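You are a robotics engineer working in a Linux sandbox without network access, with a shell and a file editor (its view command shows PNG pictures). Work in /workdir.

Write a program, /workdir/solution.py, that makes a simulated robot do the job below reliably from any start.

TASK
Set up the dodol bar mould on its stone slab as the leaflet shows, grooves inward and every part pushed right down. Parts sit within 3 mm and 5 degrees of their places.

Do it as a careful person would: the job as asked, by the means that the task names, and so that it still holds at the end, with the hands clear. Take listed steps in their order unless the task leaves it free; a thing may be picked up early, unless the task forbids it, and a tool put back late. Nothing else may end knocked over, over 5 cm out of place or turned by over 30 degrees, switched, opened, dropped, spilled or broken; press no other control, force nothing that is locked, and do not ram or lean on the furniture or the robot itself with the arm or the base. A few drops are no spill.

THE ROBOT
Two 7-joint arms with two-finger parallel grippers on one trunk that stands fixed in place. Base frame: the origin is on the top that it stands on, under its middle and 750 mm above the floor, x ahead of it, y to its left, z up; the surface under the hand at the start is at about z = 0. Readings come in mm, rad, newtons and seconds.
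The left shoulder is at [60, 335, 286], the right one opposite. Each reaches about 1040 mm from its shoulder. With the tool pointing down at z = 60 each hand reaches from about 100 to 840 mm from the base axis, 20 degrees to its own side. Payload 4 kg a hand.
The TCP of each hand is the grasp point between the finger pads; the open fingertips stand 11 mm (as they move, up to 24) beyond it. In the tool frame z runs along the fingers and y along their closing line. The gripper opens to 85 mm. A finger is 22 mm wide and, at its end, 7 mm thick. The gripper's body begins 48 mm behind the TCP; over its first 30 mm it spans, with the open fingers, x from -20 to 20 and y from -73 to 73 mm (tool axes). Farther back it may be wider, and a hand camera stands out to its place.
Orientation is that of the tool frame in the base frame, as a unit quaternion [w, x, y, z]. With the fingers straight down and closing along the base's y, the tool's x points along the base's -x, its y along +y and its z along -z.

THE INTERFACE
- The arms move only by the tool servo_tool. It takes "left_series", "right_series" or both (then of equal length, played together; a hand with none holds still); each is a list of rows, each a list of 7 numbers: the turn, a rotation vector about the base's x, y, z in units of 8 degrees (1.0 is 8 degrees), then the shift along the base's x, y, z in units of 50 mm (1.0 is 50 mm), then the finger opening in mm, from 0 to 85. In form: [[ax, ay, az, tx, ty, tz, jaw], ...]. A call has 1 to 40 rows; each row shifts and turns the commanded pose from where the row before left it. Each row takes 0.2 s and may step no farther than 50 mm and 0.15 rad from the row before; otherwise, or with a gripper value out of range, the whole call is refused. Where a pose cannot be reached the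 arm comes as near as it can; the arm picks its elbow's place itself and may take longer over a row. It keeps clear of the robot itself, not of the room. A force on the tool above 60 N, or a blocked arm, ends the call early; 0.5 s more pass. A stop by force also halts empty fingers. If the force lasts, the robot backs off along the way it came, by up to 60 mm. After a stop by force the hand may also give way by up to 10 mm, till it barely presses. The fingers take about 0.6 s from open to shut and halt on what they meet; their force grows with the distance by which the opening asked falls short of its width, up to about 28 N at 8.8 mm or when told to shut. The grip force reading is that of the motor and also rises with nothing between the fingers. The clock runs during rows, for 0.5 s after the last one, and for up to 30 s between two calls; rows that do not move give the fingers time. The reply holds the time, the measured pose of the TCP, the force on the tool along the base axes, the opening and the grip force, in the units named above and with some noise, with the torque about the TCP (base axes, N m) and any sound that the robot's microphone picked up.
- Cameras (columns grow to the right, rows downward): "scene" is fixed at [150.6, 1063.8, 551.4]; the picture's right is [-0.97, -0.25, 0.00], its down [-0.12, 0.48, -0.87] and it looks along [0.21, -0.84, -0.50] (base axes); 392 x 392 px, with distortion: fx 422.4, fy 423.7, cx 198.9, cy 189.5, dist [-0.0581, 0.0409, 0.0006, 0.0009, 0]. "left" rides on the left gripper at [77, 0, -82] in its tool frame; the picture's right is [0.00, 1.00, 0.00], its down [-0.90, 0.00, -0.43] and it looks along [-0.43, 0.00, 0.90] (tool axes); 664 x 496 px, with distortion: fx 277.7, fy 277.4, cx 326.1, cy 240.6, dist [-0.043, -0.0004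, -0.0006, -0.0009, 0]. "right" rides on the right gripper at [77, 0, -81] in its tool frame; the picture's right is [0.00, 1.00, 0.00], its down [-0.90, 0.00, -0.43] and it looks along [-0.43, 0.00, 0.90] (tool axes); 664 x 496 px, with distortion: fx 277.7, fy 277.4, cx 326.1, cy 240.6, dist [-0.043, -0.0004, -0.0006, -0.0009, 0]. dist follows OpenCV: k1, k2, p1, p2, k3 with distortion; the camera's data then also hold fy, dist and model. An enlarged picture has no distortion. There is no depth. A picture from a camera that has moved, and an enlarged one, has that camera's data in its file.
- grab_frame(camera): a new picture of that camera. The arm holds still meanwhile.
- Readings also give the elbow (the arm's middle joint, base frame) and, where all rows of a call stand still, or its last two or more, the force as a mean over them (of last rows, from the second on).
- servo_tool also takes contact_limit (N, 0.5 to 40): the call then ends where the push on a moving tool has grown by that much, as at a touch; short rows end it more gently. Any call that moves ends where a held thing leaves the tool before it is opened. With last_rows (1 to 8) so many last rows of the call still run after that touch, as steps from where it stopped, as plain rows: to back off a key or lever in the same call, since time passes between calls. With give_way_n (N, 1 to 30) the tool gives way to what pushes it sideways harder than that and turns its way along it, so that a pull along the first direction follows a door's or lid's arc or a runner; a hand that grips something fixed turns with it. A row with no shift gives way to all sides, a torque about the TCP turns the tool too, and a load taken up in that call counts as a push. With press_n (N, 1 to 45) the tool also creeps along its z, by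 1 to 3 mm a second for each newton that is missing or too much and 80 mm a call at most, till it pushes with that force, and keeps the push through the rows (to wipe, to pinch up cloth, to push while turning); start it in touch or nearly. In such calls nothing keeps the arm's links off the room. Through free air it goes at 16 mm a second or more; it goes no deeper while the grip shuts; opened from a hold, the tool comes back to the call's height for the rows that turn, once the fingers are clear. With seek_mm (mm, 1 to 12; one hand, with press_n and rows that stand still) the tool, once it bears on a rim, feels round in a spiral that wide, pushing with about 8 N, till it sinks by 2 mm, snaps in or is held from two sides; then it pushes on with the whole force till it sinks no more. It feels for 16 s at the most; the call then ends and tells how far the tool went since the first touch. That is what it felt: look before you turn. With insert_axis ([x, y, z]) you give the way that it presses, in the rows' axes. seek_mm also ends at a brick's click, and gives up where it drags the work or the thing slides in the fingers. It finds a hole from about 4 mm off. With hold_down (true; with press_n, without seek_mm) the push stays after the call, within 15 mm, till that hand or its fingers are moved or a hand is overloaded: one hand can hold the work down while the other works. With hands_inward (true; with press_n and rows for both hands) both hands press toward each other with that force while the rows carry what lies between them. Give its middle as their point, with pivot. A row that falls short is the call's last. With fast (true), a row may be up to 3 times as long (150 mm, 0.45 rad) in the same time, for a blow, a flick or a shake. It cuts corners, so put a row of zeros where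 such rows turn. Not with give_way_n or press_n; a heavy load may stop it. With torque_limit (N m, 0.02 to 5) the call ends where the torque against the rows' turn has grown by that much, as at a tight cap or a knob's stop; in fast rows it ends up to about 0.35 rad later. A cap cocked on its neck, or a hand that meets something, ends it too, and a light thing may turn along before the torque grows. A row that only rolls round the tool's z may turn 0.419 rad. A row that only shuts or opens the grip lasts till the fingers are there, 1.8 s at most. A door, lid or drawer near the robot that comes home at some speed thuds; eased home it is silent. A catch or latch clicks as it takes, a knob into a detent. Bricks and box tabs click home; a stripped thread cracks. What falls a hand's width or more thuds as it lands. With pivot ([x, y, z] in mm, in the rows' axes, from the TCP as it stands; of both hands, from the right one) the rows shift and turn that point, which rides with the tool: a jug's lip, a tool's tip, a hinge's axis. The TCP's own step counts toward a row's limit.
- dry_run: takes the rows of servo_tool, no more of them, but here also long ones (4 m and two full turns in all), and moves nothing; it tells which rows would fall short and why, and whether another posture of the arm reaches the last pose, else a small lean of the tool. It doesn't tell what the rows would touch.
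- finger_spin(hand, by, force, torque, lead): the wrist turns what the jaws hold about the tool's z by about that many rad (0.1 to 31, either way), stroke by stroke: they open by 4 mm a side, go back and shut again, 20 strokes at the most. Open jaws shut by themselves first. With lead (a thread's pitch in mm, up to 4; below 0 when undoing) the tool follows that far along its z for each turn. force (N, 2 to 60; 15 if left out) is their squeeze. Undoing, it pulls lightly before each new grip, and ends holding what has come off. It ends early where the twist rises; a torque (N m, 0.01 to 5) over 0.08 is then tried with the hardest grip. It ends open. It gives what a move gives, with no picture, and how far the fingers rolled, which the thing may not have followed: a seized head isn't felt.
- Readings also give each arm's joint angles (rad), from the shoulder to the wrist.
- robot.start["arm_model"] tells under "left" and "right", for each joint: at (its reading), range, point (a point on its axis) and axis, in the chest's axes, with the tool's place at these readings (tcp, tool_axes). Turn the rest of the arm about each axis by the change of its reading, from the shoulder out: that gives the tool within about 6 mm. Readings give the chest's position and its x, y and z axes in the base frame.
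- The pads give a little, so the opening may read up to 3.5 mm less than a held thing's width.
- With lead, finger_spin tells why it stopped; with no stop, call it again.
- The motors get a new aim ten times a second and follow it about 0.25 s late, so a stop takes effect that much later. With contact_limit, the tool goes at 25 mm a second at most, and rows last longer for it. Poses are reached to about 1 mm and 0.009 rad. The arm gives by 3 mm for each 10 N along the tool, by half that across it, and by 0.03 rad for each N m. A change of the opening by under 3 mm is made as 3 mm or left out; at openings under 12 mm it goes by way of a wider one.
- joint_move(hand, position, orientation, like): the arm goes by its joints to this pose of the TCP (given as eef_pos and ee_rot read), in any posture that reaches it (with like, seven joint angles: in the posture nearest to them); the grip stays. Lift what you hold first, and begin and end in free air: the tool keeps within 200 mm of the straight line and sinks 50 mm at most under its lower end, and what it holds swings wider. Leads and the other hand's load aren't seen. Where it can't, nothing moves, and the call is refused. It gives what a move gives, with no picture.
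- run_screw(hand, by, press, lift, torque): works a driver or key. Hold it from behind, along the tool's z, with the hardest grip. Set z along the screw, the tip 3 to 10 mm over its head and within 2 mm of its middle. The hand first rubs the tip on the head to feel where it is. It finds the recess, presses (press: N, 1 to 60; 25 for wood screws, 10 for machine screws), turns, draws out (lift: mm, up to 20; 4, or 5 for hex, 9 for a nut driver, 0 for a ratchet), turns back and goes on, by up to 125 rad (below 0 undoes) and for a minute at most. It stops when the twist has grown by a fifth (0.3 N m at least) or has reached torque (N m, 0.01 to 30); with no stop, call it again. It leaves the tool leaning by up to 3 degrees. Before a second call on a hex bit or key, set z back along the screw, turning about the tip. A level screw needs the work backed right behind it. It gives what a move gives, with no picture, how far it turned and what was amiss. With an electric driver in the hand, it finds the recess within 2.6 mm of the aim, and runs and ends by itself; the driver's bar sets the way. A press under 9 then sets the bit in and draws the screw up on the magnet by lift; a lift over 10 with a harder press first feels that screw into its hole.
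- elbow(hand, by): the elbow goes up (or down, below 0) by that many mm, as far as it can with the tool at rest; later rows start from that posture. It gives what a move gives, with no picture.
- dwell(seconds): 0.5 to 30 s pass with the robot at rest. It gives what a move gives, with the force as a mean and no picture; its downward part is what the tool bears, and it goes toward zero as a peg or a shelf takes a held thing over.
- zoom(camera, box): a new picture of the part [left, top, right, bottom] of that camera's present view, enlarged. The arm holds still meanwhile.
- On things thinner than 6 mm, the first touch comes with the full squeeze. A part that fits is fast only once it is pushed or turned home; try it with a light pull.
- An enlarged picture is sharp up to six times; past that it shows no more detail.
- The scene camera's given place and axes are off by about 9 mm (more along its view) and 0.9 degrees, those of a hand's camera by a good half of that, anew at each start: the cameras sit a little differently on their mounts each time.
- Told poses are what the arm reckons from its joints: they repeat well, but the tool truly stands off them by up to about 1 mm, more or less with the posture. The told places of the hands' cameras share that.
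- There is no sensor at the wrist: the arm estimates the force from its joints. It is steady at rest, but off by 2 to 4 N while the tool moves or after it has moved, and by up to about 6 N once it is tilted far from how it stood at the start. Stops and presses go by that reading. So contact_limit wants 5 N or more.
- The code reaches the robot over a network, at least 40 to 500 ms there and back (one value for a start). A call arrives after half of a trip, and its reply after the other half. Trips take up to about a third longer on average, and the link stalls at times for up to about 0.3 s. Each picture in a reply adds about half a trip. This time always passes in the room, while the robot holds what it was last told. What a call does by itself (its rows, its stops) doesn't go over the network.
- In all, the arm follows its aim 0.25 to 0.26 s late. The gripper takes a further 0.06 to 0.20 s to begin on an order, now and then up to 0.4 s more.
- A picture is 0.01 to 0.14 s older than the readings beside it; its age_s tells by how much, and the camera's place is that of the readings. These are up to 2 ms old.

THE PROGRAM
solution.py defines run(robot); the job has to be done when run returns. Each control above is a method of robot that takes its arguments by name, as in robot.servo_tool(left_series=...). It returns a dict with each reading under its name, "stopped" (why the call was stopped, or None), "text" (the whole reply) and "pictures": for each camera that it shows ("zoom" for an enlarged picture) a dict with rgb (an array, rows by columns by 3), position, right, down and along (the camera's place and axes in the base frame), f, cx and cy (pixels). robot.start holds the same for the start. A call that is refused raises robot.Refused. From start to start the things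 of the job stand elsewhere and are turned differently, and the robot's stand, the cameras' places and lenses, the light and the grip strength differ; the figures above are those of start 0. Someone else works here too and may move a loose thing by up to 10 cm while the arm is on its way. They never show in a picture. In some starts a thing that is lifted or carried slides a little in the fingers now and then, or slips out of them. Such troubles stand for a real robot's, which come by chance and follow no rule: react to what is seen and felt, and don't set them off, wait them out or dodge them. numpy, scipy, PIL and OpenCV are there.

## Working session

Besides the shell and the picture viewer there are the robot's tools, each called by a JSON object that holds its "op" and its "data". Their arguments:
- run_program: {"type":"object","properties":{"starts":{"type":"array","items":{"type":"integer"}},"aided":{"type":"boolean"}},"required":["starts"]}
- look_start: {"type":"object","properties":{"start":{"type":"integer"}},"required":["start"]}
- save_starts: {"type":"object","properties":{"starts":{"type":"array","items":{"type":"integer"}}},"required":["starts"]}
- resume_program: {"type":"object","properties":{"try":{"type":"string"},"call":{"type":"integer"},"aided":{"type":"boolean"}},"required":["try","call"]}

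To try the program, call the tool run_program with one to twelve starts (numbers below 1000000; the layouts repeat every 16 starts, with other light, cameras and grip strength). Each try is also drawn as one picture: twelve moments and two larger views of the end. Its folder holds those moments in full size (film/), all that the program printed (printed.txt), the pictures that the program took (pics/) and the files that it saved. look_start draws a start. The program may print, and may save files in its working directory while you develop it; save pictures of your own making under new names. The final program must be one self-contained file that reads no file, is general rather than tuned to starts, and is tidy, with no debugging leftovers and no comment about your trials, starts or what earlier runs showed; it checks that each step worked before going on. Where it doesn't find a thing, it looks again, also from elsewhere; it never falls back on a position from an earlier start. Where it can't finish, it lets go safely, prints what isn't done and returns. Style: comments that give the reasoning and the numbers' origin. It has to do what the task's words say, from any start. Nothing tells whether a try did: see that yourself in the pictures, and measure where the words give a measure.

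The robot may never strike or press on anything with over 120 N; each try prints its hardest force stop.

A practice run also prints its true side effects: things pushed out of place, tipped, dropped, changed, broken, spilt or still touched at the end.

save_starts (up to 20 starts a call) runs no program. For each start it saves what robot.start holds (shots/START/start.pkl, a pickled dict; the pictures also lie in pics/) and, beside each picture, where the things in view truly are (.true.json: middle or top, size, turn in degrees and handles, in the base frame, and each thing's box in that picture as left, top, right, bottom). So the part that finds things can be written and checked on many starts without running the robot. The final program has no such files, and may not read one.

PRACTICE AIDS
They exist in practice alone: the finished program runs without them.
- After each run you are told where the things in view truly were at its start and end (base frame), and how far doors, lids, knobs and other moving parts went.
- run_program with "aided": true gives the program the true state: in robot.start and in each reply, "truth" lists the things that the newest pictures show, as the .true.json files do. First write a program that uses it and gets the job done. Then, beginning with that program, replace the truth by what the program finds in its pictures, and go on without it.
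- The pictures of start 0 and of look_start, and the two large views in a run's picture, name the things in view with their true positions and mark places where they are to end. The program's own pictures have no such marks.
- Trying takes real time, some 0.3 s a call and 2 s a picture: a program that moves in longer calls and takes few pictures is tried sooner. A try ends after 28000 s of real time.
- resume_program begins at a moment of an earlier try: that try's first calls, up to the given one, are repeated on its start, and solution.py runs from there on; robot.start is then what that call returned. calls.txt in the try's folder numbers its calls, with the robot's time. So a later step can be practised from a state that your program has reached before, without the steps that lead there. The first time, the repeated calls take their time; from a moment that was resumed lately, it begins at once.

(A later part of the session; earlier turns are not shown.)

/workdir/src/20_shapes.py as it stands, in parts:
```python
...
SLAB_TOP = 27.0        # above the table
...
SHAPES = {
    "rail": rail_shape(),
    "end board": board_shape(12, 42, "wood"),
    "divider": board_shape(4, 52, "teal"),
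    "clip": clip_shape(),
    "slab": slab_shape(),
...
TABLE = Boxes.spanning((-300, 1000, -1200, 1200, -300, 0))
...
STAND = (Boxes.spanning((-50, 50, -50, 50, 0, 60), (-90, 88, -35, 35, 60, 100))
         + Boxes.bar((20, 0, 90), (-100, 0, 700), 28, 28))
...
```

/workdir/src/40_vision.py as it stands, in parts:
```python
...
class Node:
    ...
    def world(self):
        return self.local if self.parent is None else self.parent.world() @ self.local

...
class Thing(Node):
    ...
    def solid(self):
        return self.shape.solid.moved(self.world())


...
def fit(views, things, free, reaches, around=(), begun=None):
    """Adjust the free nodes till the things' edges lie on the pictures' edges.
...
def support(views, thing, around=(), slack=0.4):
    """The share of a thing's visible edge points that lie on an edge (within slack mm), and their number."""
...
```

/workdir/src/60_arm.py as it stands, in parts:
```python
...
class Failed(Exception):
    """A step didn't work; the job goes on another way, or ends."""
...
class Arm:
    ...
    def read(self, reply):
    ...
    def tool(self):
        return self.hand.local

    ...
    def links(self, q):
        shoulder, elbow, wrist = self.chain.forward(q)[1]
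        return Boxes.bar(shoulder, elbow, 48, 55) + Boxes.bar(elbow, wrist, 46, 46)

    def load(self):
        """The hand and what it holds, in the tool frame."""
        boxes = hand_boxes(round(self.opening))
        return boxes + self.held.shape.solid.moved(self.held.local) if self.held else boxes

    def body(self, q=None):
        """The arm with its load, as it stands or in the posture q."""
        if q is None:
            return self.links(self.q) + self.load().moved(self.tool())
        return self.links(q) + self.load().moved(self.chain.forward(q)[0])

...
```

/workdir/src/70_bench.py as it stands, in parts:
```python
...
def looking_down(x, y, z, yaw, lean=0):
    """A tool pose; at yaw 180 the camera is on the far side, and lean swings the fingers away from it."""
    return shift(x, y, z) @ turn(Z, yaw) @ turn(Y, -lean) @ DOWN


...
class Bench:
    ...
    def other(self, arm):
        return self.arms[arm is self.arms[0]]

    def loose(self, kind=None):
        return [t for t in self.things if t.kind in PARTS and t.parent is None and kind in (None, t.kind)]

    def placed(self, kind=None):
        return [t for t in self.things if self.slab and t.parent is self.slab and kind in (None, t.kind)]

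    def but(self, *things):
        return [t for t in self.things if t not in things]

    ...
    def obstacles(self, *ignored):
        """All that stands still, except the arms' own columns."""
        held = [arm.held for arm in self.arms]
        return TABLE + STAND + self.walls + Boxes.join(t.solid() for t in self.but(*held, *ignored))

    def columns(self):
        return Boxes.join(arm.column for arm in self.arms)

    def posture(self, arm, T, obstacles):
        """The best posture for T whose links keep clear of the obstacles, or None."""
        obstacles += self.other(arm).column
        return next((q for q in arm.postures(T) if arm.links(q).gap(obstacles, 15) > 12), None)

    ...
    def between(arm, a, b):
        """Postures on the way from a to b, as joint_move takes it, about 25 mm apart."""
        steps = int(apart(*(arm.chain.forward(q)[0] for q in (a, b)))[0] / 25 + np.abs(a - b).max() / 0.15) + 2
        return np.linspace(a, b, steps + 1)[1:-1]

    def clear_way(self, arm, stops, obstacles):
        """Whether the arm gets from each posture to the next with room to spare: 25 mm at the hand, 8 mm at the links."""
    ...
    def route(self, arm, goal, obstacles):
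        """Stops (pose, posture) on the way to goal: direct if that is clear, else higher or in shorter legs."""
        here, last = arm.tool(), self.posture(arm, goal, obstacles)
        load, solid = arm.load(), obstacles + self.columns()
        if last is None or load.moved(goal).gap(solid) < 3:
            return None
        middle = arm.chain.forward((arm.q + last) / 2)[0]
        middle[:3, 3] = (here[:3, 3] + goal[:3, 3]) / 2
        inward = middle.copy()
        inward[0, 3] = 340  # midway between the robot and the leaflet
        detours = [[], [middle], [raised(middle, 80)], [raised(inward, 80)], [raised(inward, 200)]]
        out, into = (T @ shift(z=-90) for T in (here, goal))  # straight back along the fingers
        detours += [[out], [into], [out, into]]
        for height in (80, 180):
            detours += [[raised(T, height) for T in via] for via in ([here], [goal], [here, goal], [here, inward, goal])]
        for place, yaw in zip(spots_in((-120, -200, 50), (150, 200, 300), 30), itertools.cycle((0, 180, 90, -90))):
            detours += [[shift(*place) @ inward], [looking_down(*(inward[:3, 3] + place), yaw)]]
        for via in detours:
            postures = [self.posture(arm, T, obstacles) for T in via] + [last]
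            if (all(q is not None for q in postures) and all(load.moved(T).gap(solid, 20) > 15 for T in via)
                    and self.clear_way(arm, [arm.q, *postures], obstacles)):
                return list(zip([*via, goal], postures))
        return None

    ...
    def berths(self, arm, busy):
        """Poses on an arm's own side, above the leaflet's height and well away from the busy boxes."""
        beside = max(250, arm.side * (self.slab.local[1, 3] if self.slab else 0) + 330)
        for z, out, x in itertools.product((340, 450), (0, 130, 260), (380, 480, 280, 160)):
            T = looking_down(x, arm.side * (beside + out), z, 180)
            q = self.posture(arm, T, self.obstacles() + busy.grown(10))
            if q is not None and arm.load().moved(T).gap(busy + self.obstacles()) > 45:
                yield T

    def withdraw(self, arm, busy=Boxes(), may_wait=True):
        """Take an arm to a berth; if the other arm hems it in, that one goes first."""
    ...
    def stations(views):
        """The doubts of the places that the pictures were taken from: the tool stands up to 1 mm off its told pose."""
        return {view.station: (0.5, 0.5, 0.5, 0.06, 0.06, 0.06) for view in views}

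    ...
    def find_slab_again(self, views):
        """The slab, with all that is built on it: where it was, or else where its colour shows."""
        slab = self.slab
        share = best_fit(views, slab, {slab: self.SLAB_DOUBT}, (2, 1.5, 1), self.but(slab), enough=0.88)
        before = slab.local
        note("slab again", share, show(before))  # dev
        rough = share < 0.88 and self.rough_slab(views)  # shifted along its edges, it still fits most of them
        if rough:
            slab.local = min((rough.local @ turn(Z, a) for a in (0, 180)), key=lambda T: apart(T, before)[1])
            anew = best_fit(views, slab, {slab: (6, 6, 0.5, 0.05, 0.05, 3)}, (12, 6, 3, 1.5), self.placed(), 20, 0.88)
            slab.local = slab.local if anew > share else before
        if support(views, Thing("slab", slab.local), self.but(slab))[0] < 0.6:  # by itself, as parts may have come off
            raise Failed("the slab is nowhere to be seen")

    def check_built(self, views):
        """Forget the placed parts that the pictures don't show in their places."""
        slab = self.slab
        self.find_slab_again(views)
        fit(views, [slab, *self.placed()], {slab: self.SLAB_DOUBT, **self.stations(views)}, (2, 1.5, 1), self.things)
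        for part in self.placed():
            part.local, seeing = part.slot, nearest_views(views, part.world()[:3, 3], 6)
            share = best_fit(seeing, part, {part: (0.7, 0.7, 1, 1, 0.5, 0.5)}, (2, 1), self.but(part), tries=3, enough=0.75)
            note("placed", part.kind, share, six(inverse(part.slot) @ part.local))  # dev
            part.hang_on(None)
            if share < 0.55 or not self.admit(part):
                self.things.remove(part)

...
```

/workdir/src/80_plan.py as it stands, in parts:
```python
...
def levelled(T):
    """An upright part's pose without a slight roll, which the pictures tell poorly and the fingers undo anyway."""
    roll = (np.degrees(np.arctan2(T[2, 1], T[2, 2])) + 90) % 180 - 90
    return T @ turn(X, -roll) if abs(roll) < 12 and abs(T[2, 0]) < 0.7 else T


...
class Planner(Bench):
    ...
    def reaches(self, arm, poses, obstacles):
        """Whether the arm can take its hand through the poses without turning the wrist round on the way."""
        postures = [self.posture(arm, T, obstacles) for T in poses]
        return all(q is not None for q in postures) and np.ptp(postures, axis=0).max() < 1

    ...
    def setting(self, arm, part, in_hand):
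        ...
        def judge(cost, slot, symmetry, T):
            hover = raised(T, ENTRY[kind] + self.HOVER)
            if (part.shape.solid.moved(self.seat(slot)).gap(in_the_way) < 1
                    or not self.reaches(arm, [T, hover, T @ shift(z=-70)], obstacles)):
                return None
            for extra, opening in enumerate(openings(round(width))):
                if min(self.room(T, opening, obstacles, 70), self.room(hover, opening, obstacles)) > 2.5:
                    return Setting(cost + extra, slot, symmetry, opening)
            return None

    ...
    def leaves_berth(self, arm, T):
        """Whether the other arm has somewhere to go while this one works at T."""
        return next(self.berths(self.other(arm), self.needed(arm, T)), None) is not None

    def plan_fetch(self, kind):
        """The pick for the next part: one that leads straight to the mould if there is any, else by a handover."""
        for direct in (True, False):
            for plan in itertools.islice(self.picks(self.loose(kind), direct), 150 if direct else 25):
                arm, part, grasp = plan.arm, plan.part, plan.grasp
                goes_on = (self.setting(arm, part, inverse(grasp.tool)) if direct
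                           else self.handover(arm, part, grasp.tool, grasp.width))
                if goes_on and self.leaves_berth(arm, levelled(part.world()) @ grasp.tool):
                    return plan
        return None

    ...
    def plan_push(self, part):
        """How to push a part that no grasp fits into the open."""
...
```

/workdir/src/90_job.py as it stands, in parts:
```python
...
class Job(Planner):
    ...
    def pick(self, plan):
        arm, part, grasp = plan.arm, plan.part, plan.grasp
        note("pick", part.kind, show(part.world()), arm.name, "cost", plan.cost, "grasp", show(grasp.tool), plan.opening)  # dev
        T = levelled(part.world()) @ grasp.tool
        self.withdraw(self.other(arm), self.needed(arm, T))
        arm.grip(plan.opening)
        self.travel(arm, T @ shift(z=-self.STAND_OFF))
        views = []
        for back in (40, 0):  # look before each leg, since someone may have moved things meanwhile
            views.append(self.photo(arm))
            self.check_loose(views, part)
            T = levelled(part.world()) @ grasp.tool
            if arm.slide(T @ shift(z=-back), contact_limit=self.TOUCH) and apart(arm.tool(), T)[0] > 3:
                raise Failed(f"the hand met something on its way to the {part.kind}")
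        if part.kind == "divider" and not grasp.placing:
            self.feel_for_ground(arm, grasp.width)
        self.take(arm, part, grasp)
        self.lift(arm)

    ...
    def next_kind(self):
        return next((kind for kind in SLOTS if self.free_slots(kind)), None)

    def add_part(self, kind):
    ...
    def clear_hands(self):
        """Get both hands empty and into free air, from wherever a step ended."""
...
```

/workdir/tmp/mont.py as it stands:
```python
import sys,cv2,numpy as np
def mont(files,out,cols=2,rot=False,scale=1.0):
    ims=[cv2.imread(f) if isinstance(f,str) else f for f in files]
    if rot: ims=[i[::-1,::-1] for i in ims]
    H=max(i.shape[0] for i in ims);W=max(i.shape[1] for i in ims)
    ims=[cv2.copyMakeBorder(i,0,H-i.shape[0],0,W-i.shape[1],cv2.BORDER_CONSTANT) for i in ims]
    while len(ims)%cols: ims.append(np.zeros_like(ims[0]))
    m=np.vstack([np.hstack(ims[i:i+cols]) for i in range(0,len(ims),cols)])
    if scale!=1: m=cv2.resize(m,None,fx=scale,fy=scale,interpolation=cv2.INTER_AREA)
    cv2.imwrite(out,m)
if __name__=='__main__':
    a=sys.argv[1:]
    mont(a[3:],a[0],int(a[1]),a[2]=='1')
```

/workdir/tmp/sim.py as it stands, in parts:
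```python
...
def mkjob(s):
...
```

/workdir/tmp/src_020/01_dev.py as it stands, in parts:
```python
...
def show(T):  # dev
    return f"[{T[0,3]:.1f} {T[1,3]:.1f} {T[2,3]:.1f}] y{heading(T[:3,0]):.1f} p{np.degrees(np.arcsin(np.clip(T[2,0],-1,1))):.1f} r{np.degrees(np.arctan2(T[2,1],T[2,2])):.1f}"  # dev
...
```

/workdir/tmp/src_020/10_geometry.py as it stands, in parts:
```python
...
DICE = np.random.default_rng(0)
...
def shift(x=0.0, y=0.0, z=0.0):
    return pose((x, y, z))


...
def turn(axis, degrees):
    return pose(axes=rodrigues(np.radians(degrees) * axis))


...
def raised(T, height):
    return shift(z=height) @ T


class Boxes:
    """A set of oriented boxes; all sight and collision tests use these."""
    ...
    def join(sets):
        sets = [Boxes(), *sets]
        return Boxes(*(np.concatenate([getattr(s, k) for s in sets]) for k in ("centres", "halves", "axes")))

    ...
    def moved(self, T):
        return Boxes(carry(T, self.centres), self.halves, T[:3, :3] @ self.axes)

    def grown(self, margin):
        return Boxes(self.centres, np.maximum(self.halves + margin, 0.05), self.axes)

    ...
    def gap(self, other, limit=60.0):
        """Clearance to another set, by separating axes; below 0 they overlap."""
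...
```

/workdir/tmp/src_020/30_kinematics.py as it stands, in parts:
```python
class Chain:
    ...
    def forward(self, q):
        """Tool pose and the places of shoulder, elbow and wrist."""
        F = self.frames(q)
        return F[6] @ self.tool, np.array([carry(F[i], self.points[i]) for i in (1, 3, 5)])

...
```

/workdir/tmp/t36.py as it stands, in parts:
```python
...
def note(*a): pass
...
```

View /workdir/tmp/m.jpg

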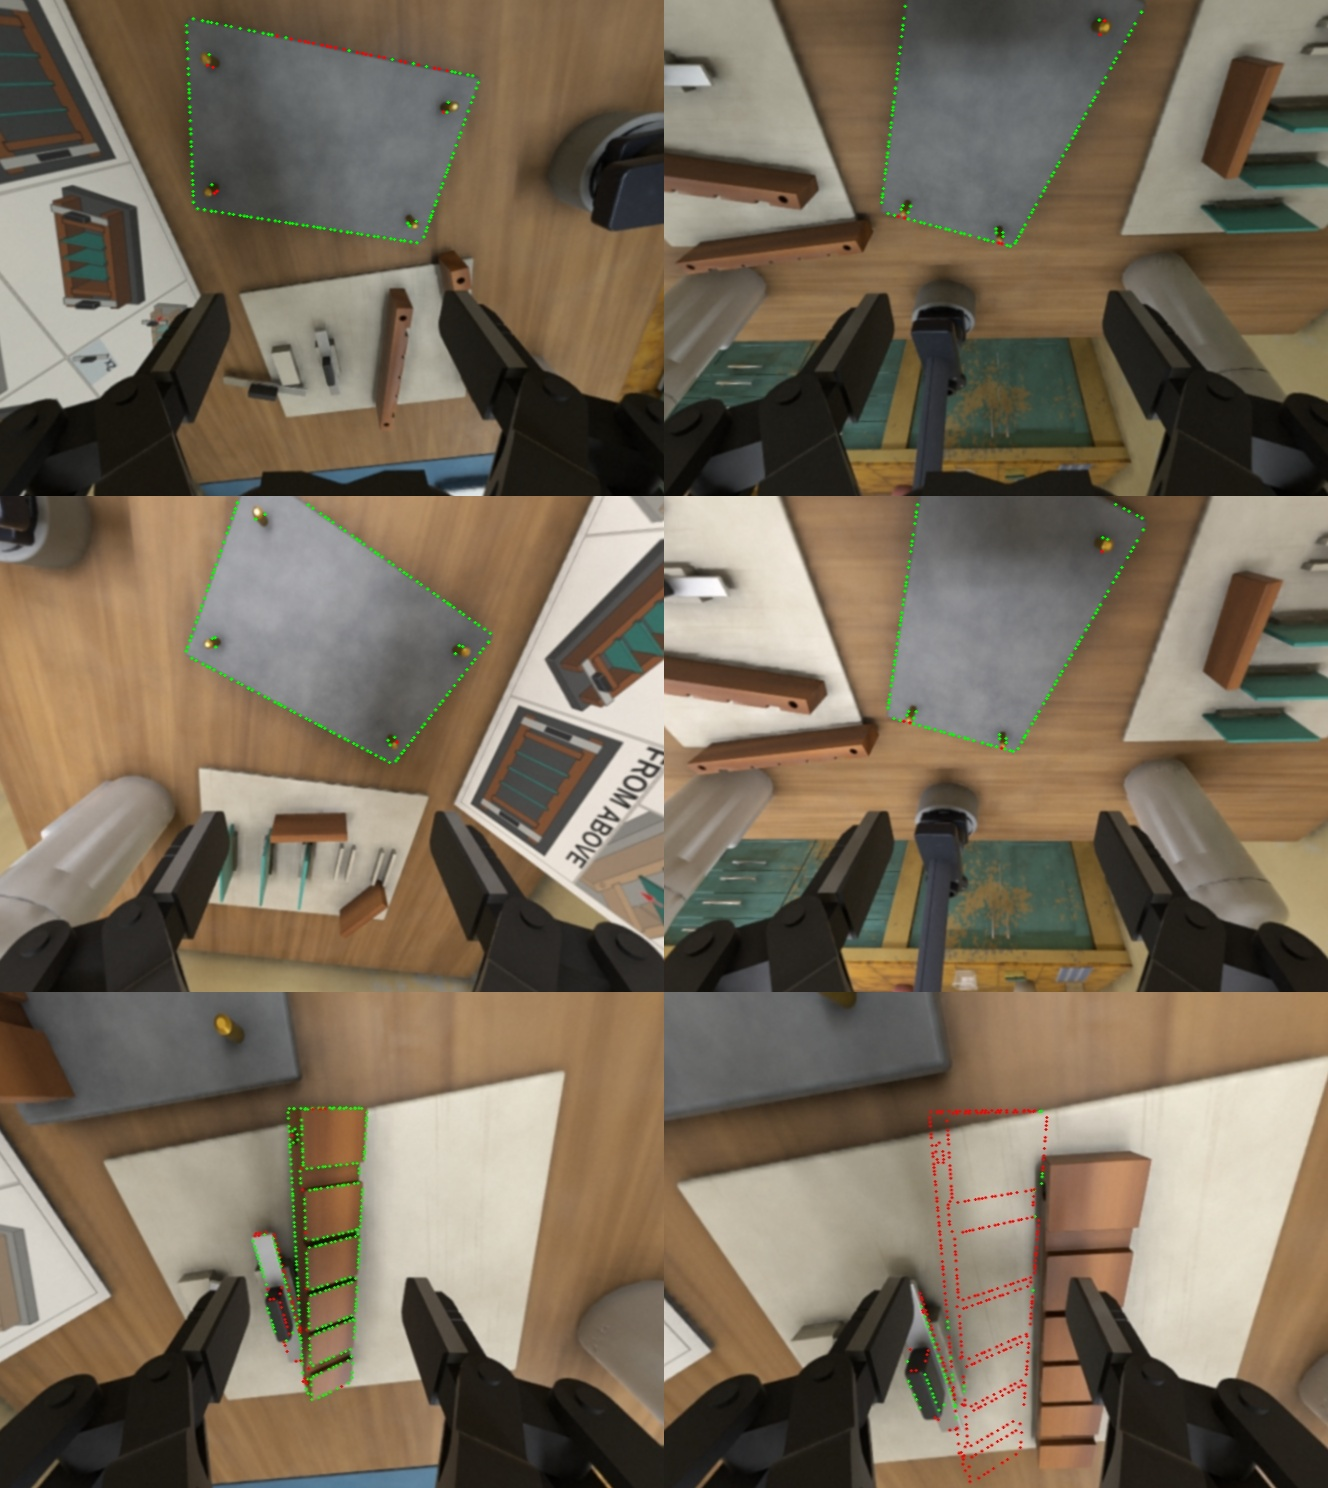

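```bash
cd /workdir && python - <<'E'
p='src/70_bench.py'; s=open(p).read()
blk='''        if support(views, Thing("slab", slab.local), self.but(slab))[0] < 0.6:  # by itself, as parts may have come off
            raise Failed("the slab is nowhere to be seen")
'''
s=s.replace(blk,'')
a='''        fit(views, [slab, *self.placed()], {slab: self.SLAB_DOUBT, **self.stations(views)}, (2, 1.5, 1), self.things)
'''
s=s.replace(a,a+'''        note("slab alone", support(views, Thing("slab", slab.local), self.but(slab))[0])  # dev
'''+blk.replace('0.6','0.5'))
open(p,'w').write(s)
E
sed -n '/def find_slab_again/,/def look_into/p' src/70_bench.py; python tmp/mont.py tmp/m.jpg 2 0 runs/023_start112/pics/{366_left,368_left,371_right,373_right}.png 2>&1 | tail -1
```

```text
    def find_slab_again(self, views):
        """The slab, with all that is built on it: where it was, or else where its colour shows."""
        slab = self.slab
        share = best_fit(views, slab, {slab: self.SLAB_DOUBT}, (2, 1.5, 1), self.but(slab), enough=0.88)
        before = slab.local
        note("slab again", share, show(before))  # dev
        rough = share < 0.88 and self.rough_slab(views)  # shifted along its edges, it still fits most of them
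        if rough:
            slab.local = min((rough.local @ turn(Z, a) for a in (0, 180)), key=lambda T: apart(T, before)[1])
            anew = best_fit(views, slab, {slab: (6, 6, 0.5, 0.05, 0.05, 3)}, (12, 6, 3, 1.5), self.placed(), 20, 0.88)
            slab.local = slab.local if anew > share else before

    def check_built(self, views):
        """Forget the placed parts that the pictures don't show in their places."""
        slab = self.slab
        self.find_slab_again(views)
        fit(views, [slab, *self.placed()], {slab: self.SLAB_DOUBT, **self.stations(views)}, (2, 1.5, 1), self.things)
        note("slab alone", support(views, Thing("slab", slab.local), self.but(slab))[0])  # dev
        if support(views, Thing("slab", slab.local), self.but(slab))[0] < 0.5:  # by itself, as parts may have come off
            raise Failed("the slab is nowhere to be seen")
        for part in self.placed():
            part.local, seeing = part.slot, nearest_views(views, part.world()[:3, 3], 6)
            share = best_fit(seeing, part, {part: (0.7, 0.7, 1, 1, 0.5, 0.5)}, (2, 1), self.but(part), tries=3, enough=0.75)
            note("placed", part.kind, share, six(inverse(part.slot) @ part.local))  # dev
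            part.hang_on(None)
            if share < 0.55 or not self.admit(part):
                self.things.remove(part)

    def look_into_corners(self, arm):
```

View /workdir/tmp/m.jpg

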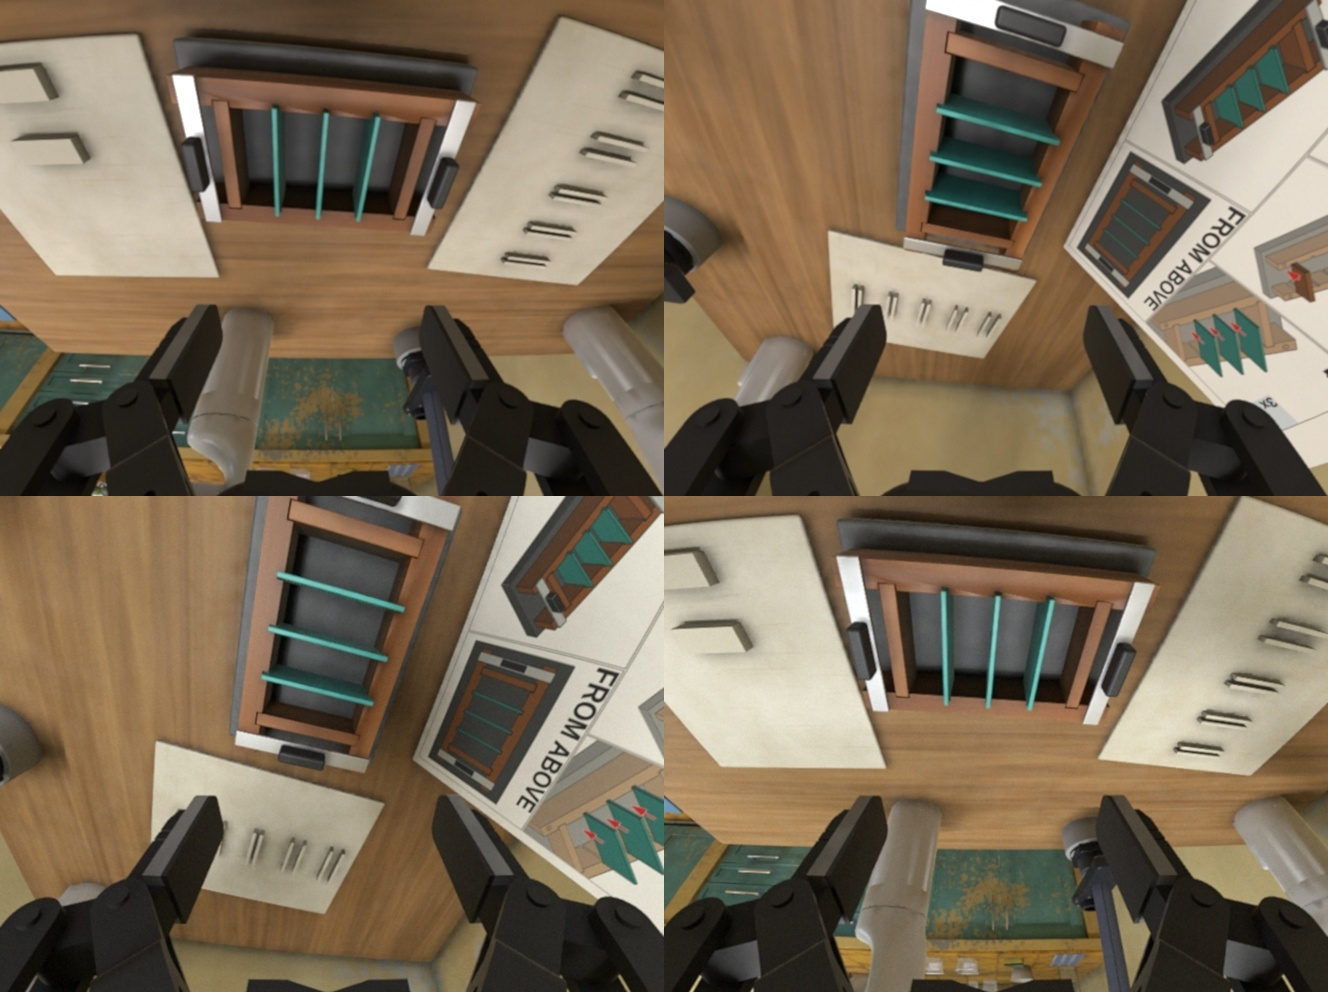

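```bash
cd /workdir && cat tmp/t23.py | head -60; python - <<'E'
import pickle,numpy as np
for s in range(16):
    G=pickle.load(open(f'data/gt{s}.pkl','rb')); T=G['T']; sl=T[0][1]
    print(s,sl[:2,3].round(),[ (l[:2,3]-[0,sl[1,3]]).round().tolist() for k,l in T if k=='tray'],np.round(np.array(G['leaf']['centre'][:2])-[0,sl[1,3]]))
E
```

```text
# offline: awkward places -> pushes until a pick exists
src=open('/workdir/tmp/sim.py').read().split("if __name__")[0]; exec(src)
def note(*a): pass
def build(j,upto):
    for kind in SLOTS:
        if kind==upto: break
        for part,slot in zip(j.loose(kind),SLOTS[kind]):
            part.parent,part.local,part.slot=j.slab,slot,slot
def lean(kind,deg,wall_y,wall_h,floor):   # leaning on a wall at +y
    h=SHAPES[kind].half; T=turn(X,deg-90); c=Boxes(np.zeros(3),h).corners()[0]; T=raised(T,floor-carry(T,c)[:,2].min())
    W=Boxes.spanning((-300,300,wall_y,wall_y+100,-100,wall_h)); T=shift(0,wall_y-80)@T
    while SHAPES[kind].solid.moved(T).gap(W)>.2: T=shift(0,.2)@T
    return T
def cases(kind):
    h=SHAPES[kind].half
    for gap in (0,6): 
        yield f'flat by side gap {gap}', shift(20,-85-gap-h[2],-27+h[1])@turn(X,90)
        yield f'flat by end gap {gap}', turn(Z,90)@shift(0,130+gap+h[2],-27+h[1])@turn(X,90)
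    for deg in (35,55,75): yield f'lean on slab {deg}', lean(kind,deg,-85,0,-27)
    if kind!='rail':
        for y in (0,8,45-h[2]): yield f'inside flat y {y}', shift(0,y,h[1])@turn(X,90)
        yield 'inside flat askew', shift(0,0,h[1])@turn(Z,20)@turn(X,90)
        for deg in (55,75): yield f'inside lean {deg}', lean(kind,deg,45,42,0)
        yield 'on ledge', lean(kind,65,-65,42,0)
for s in map(int,sys.argv[2:]):
  kind=sys.argv[1]
  for name,L in cases(kind):
    j=mkjob(s); build(j,kind)
    for arm in j.arms: j.withdraw(arm)
    part=j.loose(kind)[0]; j.things=[t for t in j.things if t is part or t.kind!=kind]
    part.local=j.slab.local@L
    if part.solid().gap(j.obstacles(part))<-1: print(s,name,'skipped'); continue
    out=[]; t=time.time()
    for n in range(3):
        plan=j.plan_fetch(kind)
        if plan: out.append(f'PICK {plan.arm.name} cost {plan.cost:.1f}'); break
        try: p=j.plan_push(part)
        except Failed as f: out.append('STUCK'); break
        out.append(f'push {p.opening} {(inverse(j.slab.local)[:3,:3]@p.way)[:2].round()} z{p.tool[2,2]:.2f}'); part.local=shift(*p.way)@part.local; j.mishaps+=1
    print(s,name,out,f'{time.time()-t:.0f}s',flush=True)
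0 [402. 192.] [[345.0, 296.0], [344.0, -313.0]] [637.  77.]
1 [397. -55.] [[350.0, -307.0], [316.0, 292.0]] [625.  57.]
2 [291. -47.] [[344.0, -265.0], [321.0, 379.0]] [625.  69.]
3 [ 376. -219.] [[361.0, -336.0], [342.0, 328.0]] [630.   6.]
4 [380.   0.] [[344.0, -312.0], [330.0, 317.0]] [641. -40.]
5 [296. -58.] [[312.0, -310.0], [298.0, 316.0]] [588.  10.]
6 [ 358. -239.] [[336.0, 386.0], [348.0, -283.0]] [634.  15.]
7 [ 378. -106.] [[344.0, -342.0], [329.0, 336.0]] [639. -48.]
8 [300. -65.] [[307.0, 355.0], [348.0, -338.0]] [626.  53.]
9 [359. -20.] [[344.0, -292.0], [344.0, 321.0]] [636.  34.]
10 [ 405. -108.] [[344.0, -304.0], [328.0, 315.0]] [634.  65.]
11 [279. -13.] [[346.0, -326.0], [302.0, 306.0]] [636.  -2.]
12 [292. -71.] [[287.0, 301.0], [302.0, -313.0]] [588.  27.]
13 [367. -12.] [[351.0, -312.0], [332.0, 307.0]] [632. -29.]
14 [304. -10.] [[348.0, 310.0], [352.0, -337.0]] [637.   7.]
15 [336.  95.] [[345.0, -307.0], [347.0, 301.0]] [627.  18.]
```

```bash
cd /workdir && cat > tmp/t40.py <<'E'
# offline: freshly scattered layouts
__name__='x'; exec(open('/workdir/tmp/sim.py').read())
EV=[]
def note(*a):
    if a[0] in('handover','push'): EV.append(a[0]+(' '+a[1]+' '+a[2] if a[0]=='push' else ''))
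def layout(seed):
    r=np.random.default_rng(seed); j=mkjob(int(r.integers(16))); sl=j.slab
    furn=lambda:Boxes.join(t.solid() for t in j.things if t.kind in('tray','leaflet'))
    for _ in range(200):
        T=shift(r.uniform(275,410),sl.local[1,3]+r.uniform(-15,15),SLAB_TOP)@turn(Z,90*r.integers(4)+r.uniform(-25,25))
        if SHAPES['slab'].solid.moved(T).gap(furn())>8: sl.local=T; break
    parts=[t for t in j.loose() if t.kind!='divider' or r.random()<.05]; j.things=j.but(*parts)
    for p in parts:
        tray=[t for t in j.things if t.kind=='tray' and (t.local[1,3]>sl.local[1,3])==(p.kind in('rail','clip'))][0]
        x0={'rail':-80,'clip':90,'end board':90,'divider':-50}[p.kind]
        hard=Boxes.join(t.solid() for t in j.things if t.kind!='tray')+j.walls+STAND+j.columns(); floor=Boxes.join(t.solid() for t in j.things if t.kind=='tray')+TABLE
        while 1:
            T=shift(tray.local[0,3]+x0+r.uniform(-130,110),tray.local[1,3]+r.uniform(-125,125),60)@turn(Z,r.uniform(0,360))@turn(X,90*(r.random()<.15))
            while p.shape.solid.moved(T).gap(floor,3)>.4: T=raised(T,-.3)
            if p.shape.solid.moved(T).gap(hard,20)>8: break
        p.local=T; j.things.append(p)
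    return j
for seed in range(int(sys.argv[1]),int(sys.argv[2])):
    j=layout(seed); EV.clear(); t0=time.time(); pp=j.plan_push
    def push(part,j=j):
        p=j.plan_push(part); note('push',part.kind,show(part.local)); part.local=shift(*p.way)@part.local
    j.push=push
    for arm in j.arms: j.withdraw(arm)
    while j.next_kind() and j.mishaps<5:
        try: j.add_part(j.next_kind()); j.mishaps=0
        except (Failed,ValueError) as f:
            j.mishaps+=1
            if 'no grasp' not in str(f): EV.append('FAILED '+str(f))
            try:
                j.clear_hands()
                for arm in j.arms: j.withdraw(arm)
            except (Failed,ValueError) as f: EV.append('FAILED2 '+str(f))
    print(seed,'DONE' if not j.next_kind() else 'STUCK '+str([show(t.local) for t in j.loose(j.next_kind())]),'%.0fs'%(time.time()-t0),EV.count('handover'),[e for e in EV if e!='handover'],flush=True)
E
export OMP_NUM_THREADS=1 OPENBLAS_NUM_THREADS=1; (timeout 560 python tmp/t40.py 0 30 > tmp/o1 2>&1 & timeout 560 python tmp/t40.py 30 60 > tmp/o2 2>&1; wait); cat tmp/o1 tmp/o2 | grep -c DONE; cat tmp/o1 tmp/o2 | grep -v "DONE.*\[\]" | cut -c1-330
```

```text
60
9 DONE 20s 1 ['FAILED the left arm has no clear way to [ 182. -245.  148.]', 'FAILED the left arm has no clear way to [ 182. -245.  148.]', 'FAILED the left arm has no clear way to [ 182. -245.  148.]', 'FAILED the left arm has no clear way to [ 182. -245.  148.]']
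29 DONE 24s 3 ["FAILED the right arm can't withdraw"]
57 DONE 19s 1 ['push end board [526.3 -271.9 6.3] y-89.6 p0.0 r90.0']
```

```bash
cd /workdir && python - <<'E'
p='src/80_plan.py'; s=open(p).read()
s=s.replace('''                if goes_on and self.leaves_berth(arm, levelled(part.world()) @ grasp.tool):
''','''                T = levelled(part.world()) @ grasp.tool
                if (goes_on and self.leaves_berth(arm, T)
                        and self.route(arm, T @ shift(z=-self.STAND_OFF), self.obstacles() + self.other(arm).mast)):
''')
open(p,'w').write(s)
s=open('tmp/t40.py').read()
s=s.replace("EV.append('FAILED '+str(f))","EV.append('FAILED '+str(f)+' in '+'>'.join(x.name for x in traceback.extract_tb(f.__traceback__)[2:])+' '+str([a.tool()[:3,3].round() for a in j.arms])+str(j.slab.local[:2,3].round()))")
open('tmp/t40.py','w').write(s)
E
export OMP_NUM_THREADS=1 OPENBLAS_NUM_THREADS=1; (timeout 570 python tmp/t40.py 60 120 > tmp/o1 2>&1 & (python tmp/t40.py 9 10; python tmp/t40.py 29 30; timeout 520 python tmp/t40.py 120 180) > tmp/o2 2>&1; wait); cat tmp/o1 tmp/o2 | grep -c DONE; cat tmp/o1 tmp/o2 | grep -v "DONE.*\[\]" | cut -c1-420
```

```text
Still running in the background as job /tmp/bash_jobs.1000/160d199dfc51 (pid 8706).
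```

```bash
cat /tmp/bash_jobs.1000/160d199dfc51/stdout
```

```text
82
9 STUCK ['[430.0 -19.1 14.0] y146.2 p0.0 r0.0'] 22s 1 ['FAILED the left arm has no clear way to [ 182. -245.  148.] in set_in>travel [array([493.,  46., 159.]), array([ 380., -573.,  340.])][ 287. -243.]', 'FAILED the left arm has no clear way to [ 182. -245.  148.] in set_in>travel [array([423., -15., 159.]), array([ 380., -573.,  340.])][ 287. -243.]', 'FAILED the left arm has no clear way to [ 182. -245.  148.] in
29 DONE 39s 3 ["FAILED the right arm can't withdraw in set_in>withdraw>withdraw [array([424.,  30., 306.]), array([317.,  56., 140.])][343. -10.]", "FAILED2 the right arm can't withdraw"]
```

```bash
cd /workdir && cat > tmp/t41.py <<'E'
src=open('/workdir/tmp/t40.py').read().split('for seed in')[0]; exec(src)
j=layout(int(sys.argv[1]))
for arm in j.arms: j.withdraw(arm)
tr=j.travel
def travel(arm,goal):
    try: tr(arm,goal)
    except Failed:
        o=j.other(arm); ob=j.obstacles()
        print('goal',show(goal),'here',show(arm.tool()),arm.q,'other',show(o.tool()))
        for name,O in (('mast',ob+o.mast),('body',ob+o.body().grown(8))):
            q=j.posture(arm,goal,O); print(name,q,arm.load().moved(goal).gap(O+j.columns()),j.route(arm,goal,O) is not None)
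            if q is not None:
                print(arm.links(q).gap(STAND),arm.load().moved(goal).gap(STAND))
                for p in j.between(arm,arm.q,q)[::2]: T=arm.chain.forward(p)[0]; print('  ',T[:3,3].round(),round(arm.links(p).gap(O),1),round(arm.load().moved(T).gap(O),1))
        raise
j.travel=travel
try:
    while j.next_kind(): j.add_part(j.next_kind())
except Failed as f:
    print(f,[(show(a.tool()),a.q) for a in j.arms],show(j.slab.local),[t.kind for t in j.placed()])
E
OMP_NUM_THREADS=1 python tmp/t41.py 9 | head -50;  OMP_NUM_THREADS=1 python tmp/t41.py 29 | tail -3
```

```text
goal [181.8 -244.7 148.0] y-84.7 p-0.0 r180.0 here [492.9 45.7 159.0] y146.2 p-0.0 r-180.0 [ 0.76  0.63  0.3   1.48 -0.2   1.06 -2.97] other [380.0 -573.0 340.0] y-0.0 p-0.0 r180.0
mast [ 0.97  0.96 -0.9   1.17  0.73  1.32 -0.33] 3.35777363148415 True
60.0 60.0
   [485.  35. 155.] 60.0 58.5
   [468.  16. 148.] 60.0 60.0
   [452.  -3. 142.] 60.0 60.0
   [435. -21. 137.] 60.0 60.0
   [418. -38. 132.] 60.0 60.0
   [401. -55. 128.] 60.0 52.9
   [384. -72. 125.] 60.0 50.1
   [367. -88. 123.] 60.0 44.9
   [ 349. -105.  121.] 60.0 40.6
   [ 332. -121.  120.] 60.0 38.1
   [ 314. -136.  121.] 60.0 36.5
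   [ 297. -152.  121.] 60.0 13.2
   [ 279. -167.  123.] 60.0 6.9
   [ 261. -182.  126.] 60.0 0.1
   [ 243. -196.  129.] 60.0 2.3
   [ 226. -211.  133.] 51.4 7.9
   [ 208. -225.  139.] 33.8 13.6
   [ 190. -238.  145.] 21.1 13.4
body [ 1.36  0.79  0.    1.19 -0.    1.16  0.12] -9.139522024100444 False
60.0 60.0
   [488.  36. 159.] 60.0 56.7
   [479.  16. 158.] 60.0 60.0
   [469.  -3. 157.] 60.0 60.0
   [457. -21. 156.] 60.0 60.0
   [445. -39. 156.] 60.0 60.0
   [433. -57. 155.] 60.0 56.4
   [419. -75. 154.] 60.0 43.0
   [405. -92. 154.] 60.0 36.1
   [ 390. -108.  153.] 60.0 35.7
   [ 374. -124.  152.] 60.0 34.3
   [ 357. -139.  152.] 60.0 30.9
   [ 340. -153.  151.] 60.0 28.7
   [ 322. -167.  151.] 60.0 27.9
   [ 304. -181.  150.] 60.0 17.2
   [ 285. -193.  150.] 60.0 26.6
   [ 265. -205.  149.] 60.0 26.2
   [ 245. -216.  149.] 60.0 25.7
   [ 224. -227.  149.] 42.3 25.4
   [ 203. -236.  148.] 34.3 17.6
the left arm has no clear way to [ 182. -245.  148.] [('[492.9 45.7 159.0] y146.2 p-0.0 r-180.0', array([ 0.76,  0.63,  0.3 ,  1.48, -0.2 ,  1.06, -2.97])), ('[380.0 -573.0 340.0] y-0.0 p-0.0 r180.0', array([-0.65,  0.22, -0.  ,  1.5 , -0.  ,  1.42,  0.65]))] [287.1 -243.0 27.0] y-174.7 p0.0 r0.0 ['divider', 'divider', 'divider', 'rail', 'rail', 'end board', 'end board', 'clip']
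the right arm can't withdraw [('[424.5 30.3 306.4] y15.0 p-25.0 r180.0', array([ 0.49,  0.63,  0.  ,  1.07, -0.3 ,  1.76, -0.77])), ('[317.2 56.1 139.8] y78.3 p-30.0 r180.0', array([ 1.08,  0.9 , -0.  ,  1.14,  0.14,  1.61,  0.26]))] [343.4 -9.6 27.0] y-11.7 p0.0 r0.0 ['divider', 'divider', 'rail', 'rail', 'end board', 'end board', 'divider']
```

```bash
cd /workdir && cat >> tmp/t41.py <<'E'
    L,R=j.arms
    print('gaps',L.body().gap(R.body()),L.load().moved(L.tool()).gap(R.body()),L.links(L.q).gap(R.body()),R.links(R.q).gap(L.body()))
    for a in j.arms:
        O=j.obstacles()+j.other(a).body().grown(8); print(a.name,'elbow/wrist',a.chain.forward(a.q)[1].round().tolist())
        for T in itertools.islice(j.berths(a,Boxes()),2):
            q=j.posture(a,T,O); print(' berth',show(T),q)
            print('   ',[(round(a.links(p).gap(O)),round(a.load().moved(a.chain.forward(p)[0]).gap(O))) for p in [a.q,*j.between(a,a.q,q)[::2]]])
E
OMP_NUM_THREADS=1 python tmp/t41.py 29 | tail -12
```

```text
the right arm can't withdraw [('[424.5 30.3 306.4] y15.0 p-25.0 r180.0', array([ 0.49,  0.63,  0.  ,  1.07, -0.3 ,  1.76, -0.77])), ('[317.2 56.1 139.8] y78.3 p-30.0 r180.0', array([ 1.08,  0.9 , -0.  ,  1.14,  0.14,  1.61,  0.26]))] [343.4 -9.6 27.0] y-11.7 p0.0 r0.0 ['divider', 'divider', 'rail', 'rail', 'end board', 'end board', 'divider']
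gaps 24.004786000680674 24.004786000680674 31.61209191185273 31.61209191185273
left elbow/wrist [[63.0, 335.0, 286.0], [279.0, 218.0, 627.0], [551.0, 64.0, 587.0]]
 berth [380.0 320.4 340.0] y-0.0 p-0.0 r180.0 [ 0.03  0.03  0.    1.73  0.    1.39 -0.03]
    [(20, 16), (31, 17), (53, 14), (60, -11), (60, -25), (60, -39), (60, -56), (60, -45), (60, -38), (60, -39)]
 berth [480.0 320.4 340.0] y-0.0 p-0.0 r180.0 [ 0.02  0.26  0.    1.45  0.    1.43 -0.02]
    [(20, 16), (28, 21), (42, 24), (56, 11), (60, 10), (60, 7), (60, 3), (60, -3), (60, -6), (60, 3)]
right elbow/wrist [[65.0, -333.0, 286.0], [221.0, -43.0, 548.0], [349.0, 208.0, 408.0]]
 berth [380.0 -339.6 340.0] y-0.0 p-0.0 r180.0 [-0.03  0.03 -0.    1.73 -0.    1.39  0.04]
    [(20, 11), (25, -6), (-10, -43), (-43, -69), (-39, -91), (-17, -73), (9, -58), (38, -23), (60, 21), (60, 60), (60, 60), (60, 60), (60, 60), (60, 60)]
 berth [480.0 -339.6 340.0] y-0.0 p-0.0 r180.0 [-0.03  0.26 -0.    1.45 -0.    1.43  0.03]
    [(20, 11), (26, -6), (-9, -42), (-49, -71), (-60, -106), (-53, -109), (-35, -87), (-14, -41), (16, 4), (57, 42), (60, 60), (60, 60), (60, 60), (60, 60), (60, 60)]
```

```bash
cd /workdir && python - <<'E'
p='src/70_bench.py'; s=open(p).read()
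s=s.replace('''            detours += [[shift(*place) @ inward], [looking_down(*(inward[:3, 3] + place), yaw)]]
''','''            aside = shift(*DICE.uniform((-150, -150, 0), 150)) @ here  # to get round the other arm where the two cross
            detours += [[shift(*place) @ inward], [looking_down(*(inward[:3, 3] + place), yaw)], [aside]]
''')
s=s.replace('''            q = self.posture(arm, T, self.obstacles() + busy.grown(10))
            if q is not None and arm.load().moved(T).gap(busy + self.obstacles()) > 45:
''','''            q = self.posture(arm, T, self.obstacles())
            if q is not None and arm.links(q).gap(busy) > 20 and arm.load().moved(T).gap(busy + self.obstacles()) > 45:
''')
open(p,'w').write(s)
p='src/80_plan.py'; s=open(p).read()
s=s.replace('''                    or not self.reaches(arm, [T, hover, T @ shift(z=-70)], obstacles)):
''','''                    or not self.reaches(arm, [T, hover, T @ shift(z=-70)], obstacles) or not self.leaves_berth(arm, T)):
''')
open(p,'w').write(s)
E
export OMP_NUM_THREADS=1 OPENBLAS_NUM_THREADS=1; (python tmp/t40.py 9 10 > tmp/o1 2>&1 & python tmp/t40.py 29 30 > tmp/o2 2>&1; wait); cut -c1-400 tmp/o1 tmp/o2
```

```text
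9 DONE 31s 1 []
29 DONE 67s 3 ["FAILED the right arm can't withdraw in set_in>withdraw>withdraw [array([424.,  30., 306.]), array([317.,  56., 140.])][343. -10.]", "FAILED2 the right arm can't withdraw"]
```

```bash
cd /workdir && cat >> tmp/t41.py <<'E'
    a=L; O=j.obstacles()+R.body().grown(8); here=a.tool(); B=next(j.berths(a,Boxes())); qb=j.posture(a,B,O); ok=[]; n1=0
    for i in range(300):
        d=DICE.uniform((-150,-150,-50),(250,250,250)); T=shift(*d)@here; q=j.posture(a,T,O)
        if q is not None and j.clear_way(a,[a.q,q],O):
            n1+=1
            if j.clear_way(a,[q,qb],O): ok.append(d.round().tolist())
    print(n1,len(ok),ok[:12])
E
OMP_NUM_THREADS=1 python tmp/t41.py 29 | tail -1
```

```text
62 10 [[-100.0, 77.0, 88.0], [-96.0, 175.0, 7.0], [-99.0, 182.0, 21.0], [-79.0, 174.0, 45.0], [-131.0, 156.0, 39.0], [-103.0, 98.0, -47.0], [-126.0, 150.0, -47.0], [-111.0, -20.0, 149.0], [-31.0, 130.0, 108.0], [-127.0, 144.0, 150.0]]
```

```bash
cd /workdir; wc -l src/*.py; grep -n "aside" src/*.py
```

```text
     7 src/00_head.py
    21 src/01_dev.py
   151 src/10_geometry.py
   229 src/20_shapes.py
    62 src/30_kinematics.py
   214 src/40_vision.py
   236 src/50_search.py
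   168 src/60_arm.py
   387 src/70_bench.py
   308 src/80_plan.py
   365 src/90_job.py
  2148 total
src/10_geometry.py:129:        aside = offsets - np.clip(offsets @ sight / (sight @ sight), 0, 1)[:, None] * sight
src/10_geometry.py:130:        near = length(aside) < length(self.halves) + length(points - eye - sight).max()
src/70_bench.py:102:            aside = shift(*DICE.uniform((-150, -150, 0), 150)) @ here  # to get round the other arm where the two cross
src/70_bench.py:103:            detours += [[shift(*place) @ inward], [looking_down(*(inward[:3, 3] + place), yaw)], [aside]]
src/70_bench.py:296:        views = self.look_from(arm, [looking_down(x, y + arm.side * aside, 330, yaw, lean) for x, aside, yaw, lean in (
src/70_bench.py:305:        return self.look_from(arm, [looking_down(x, y + aside, 330, yaw, lean) for x, aside, yaw, lean in (
src/80_plan.py:202:    def beside(part, way, aside):
src/80_plan.py:213:        T[:2, 3] = (P[:3, 3] + aside * cross(Z, way) - (length(part.shape.half) + 100) * way - tip.mean(0))[:2]
```

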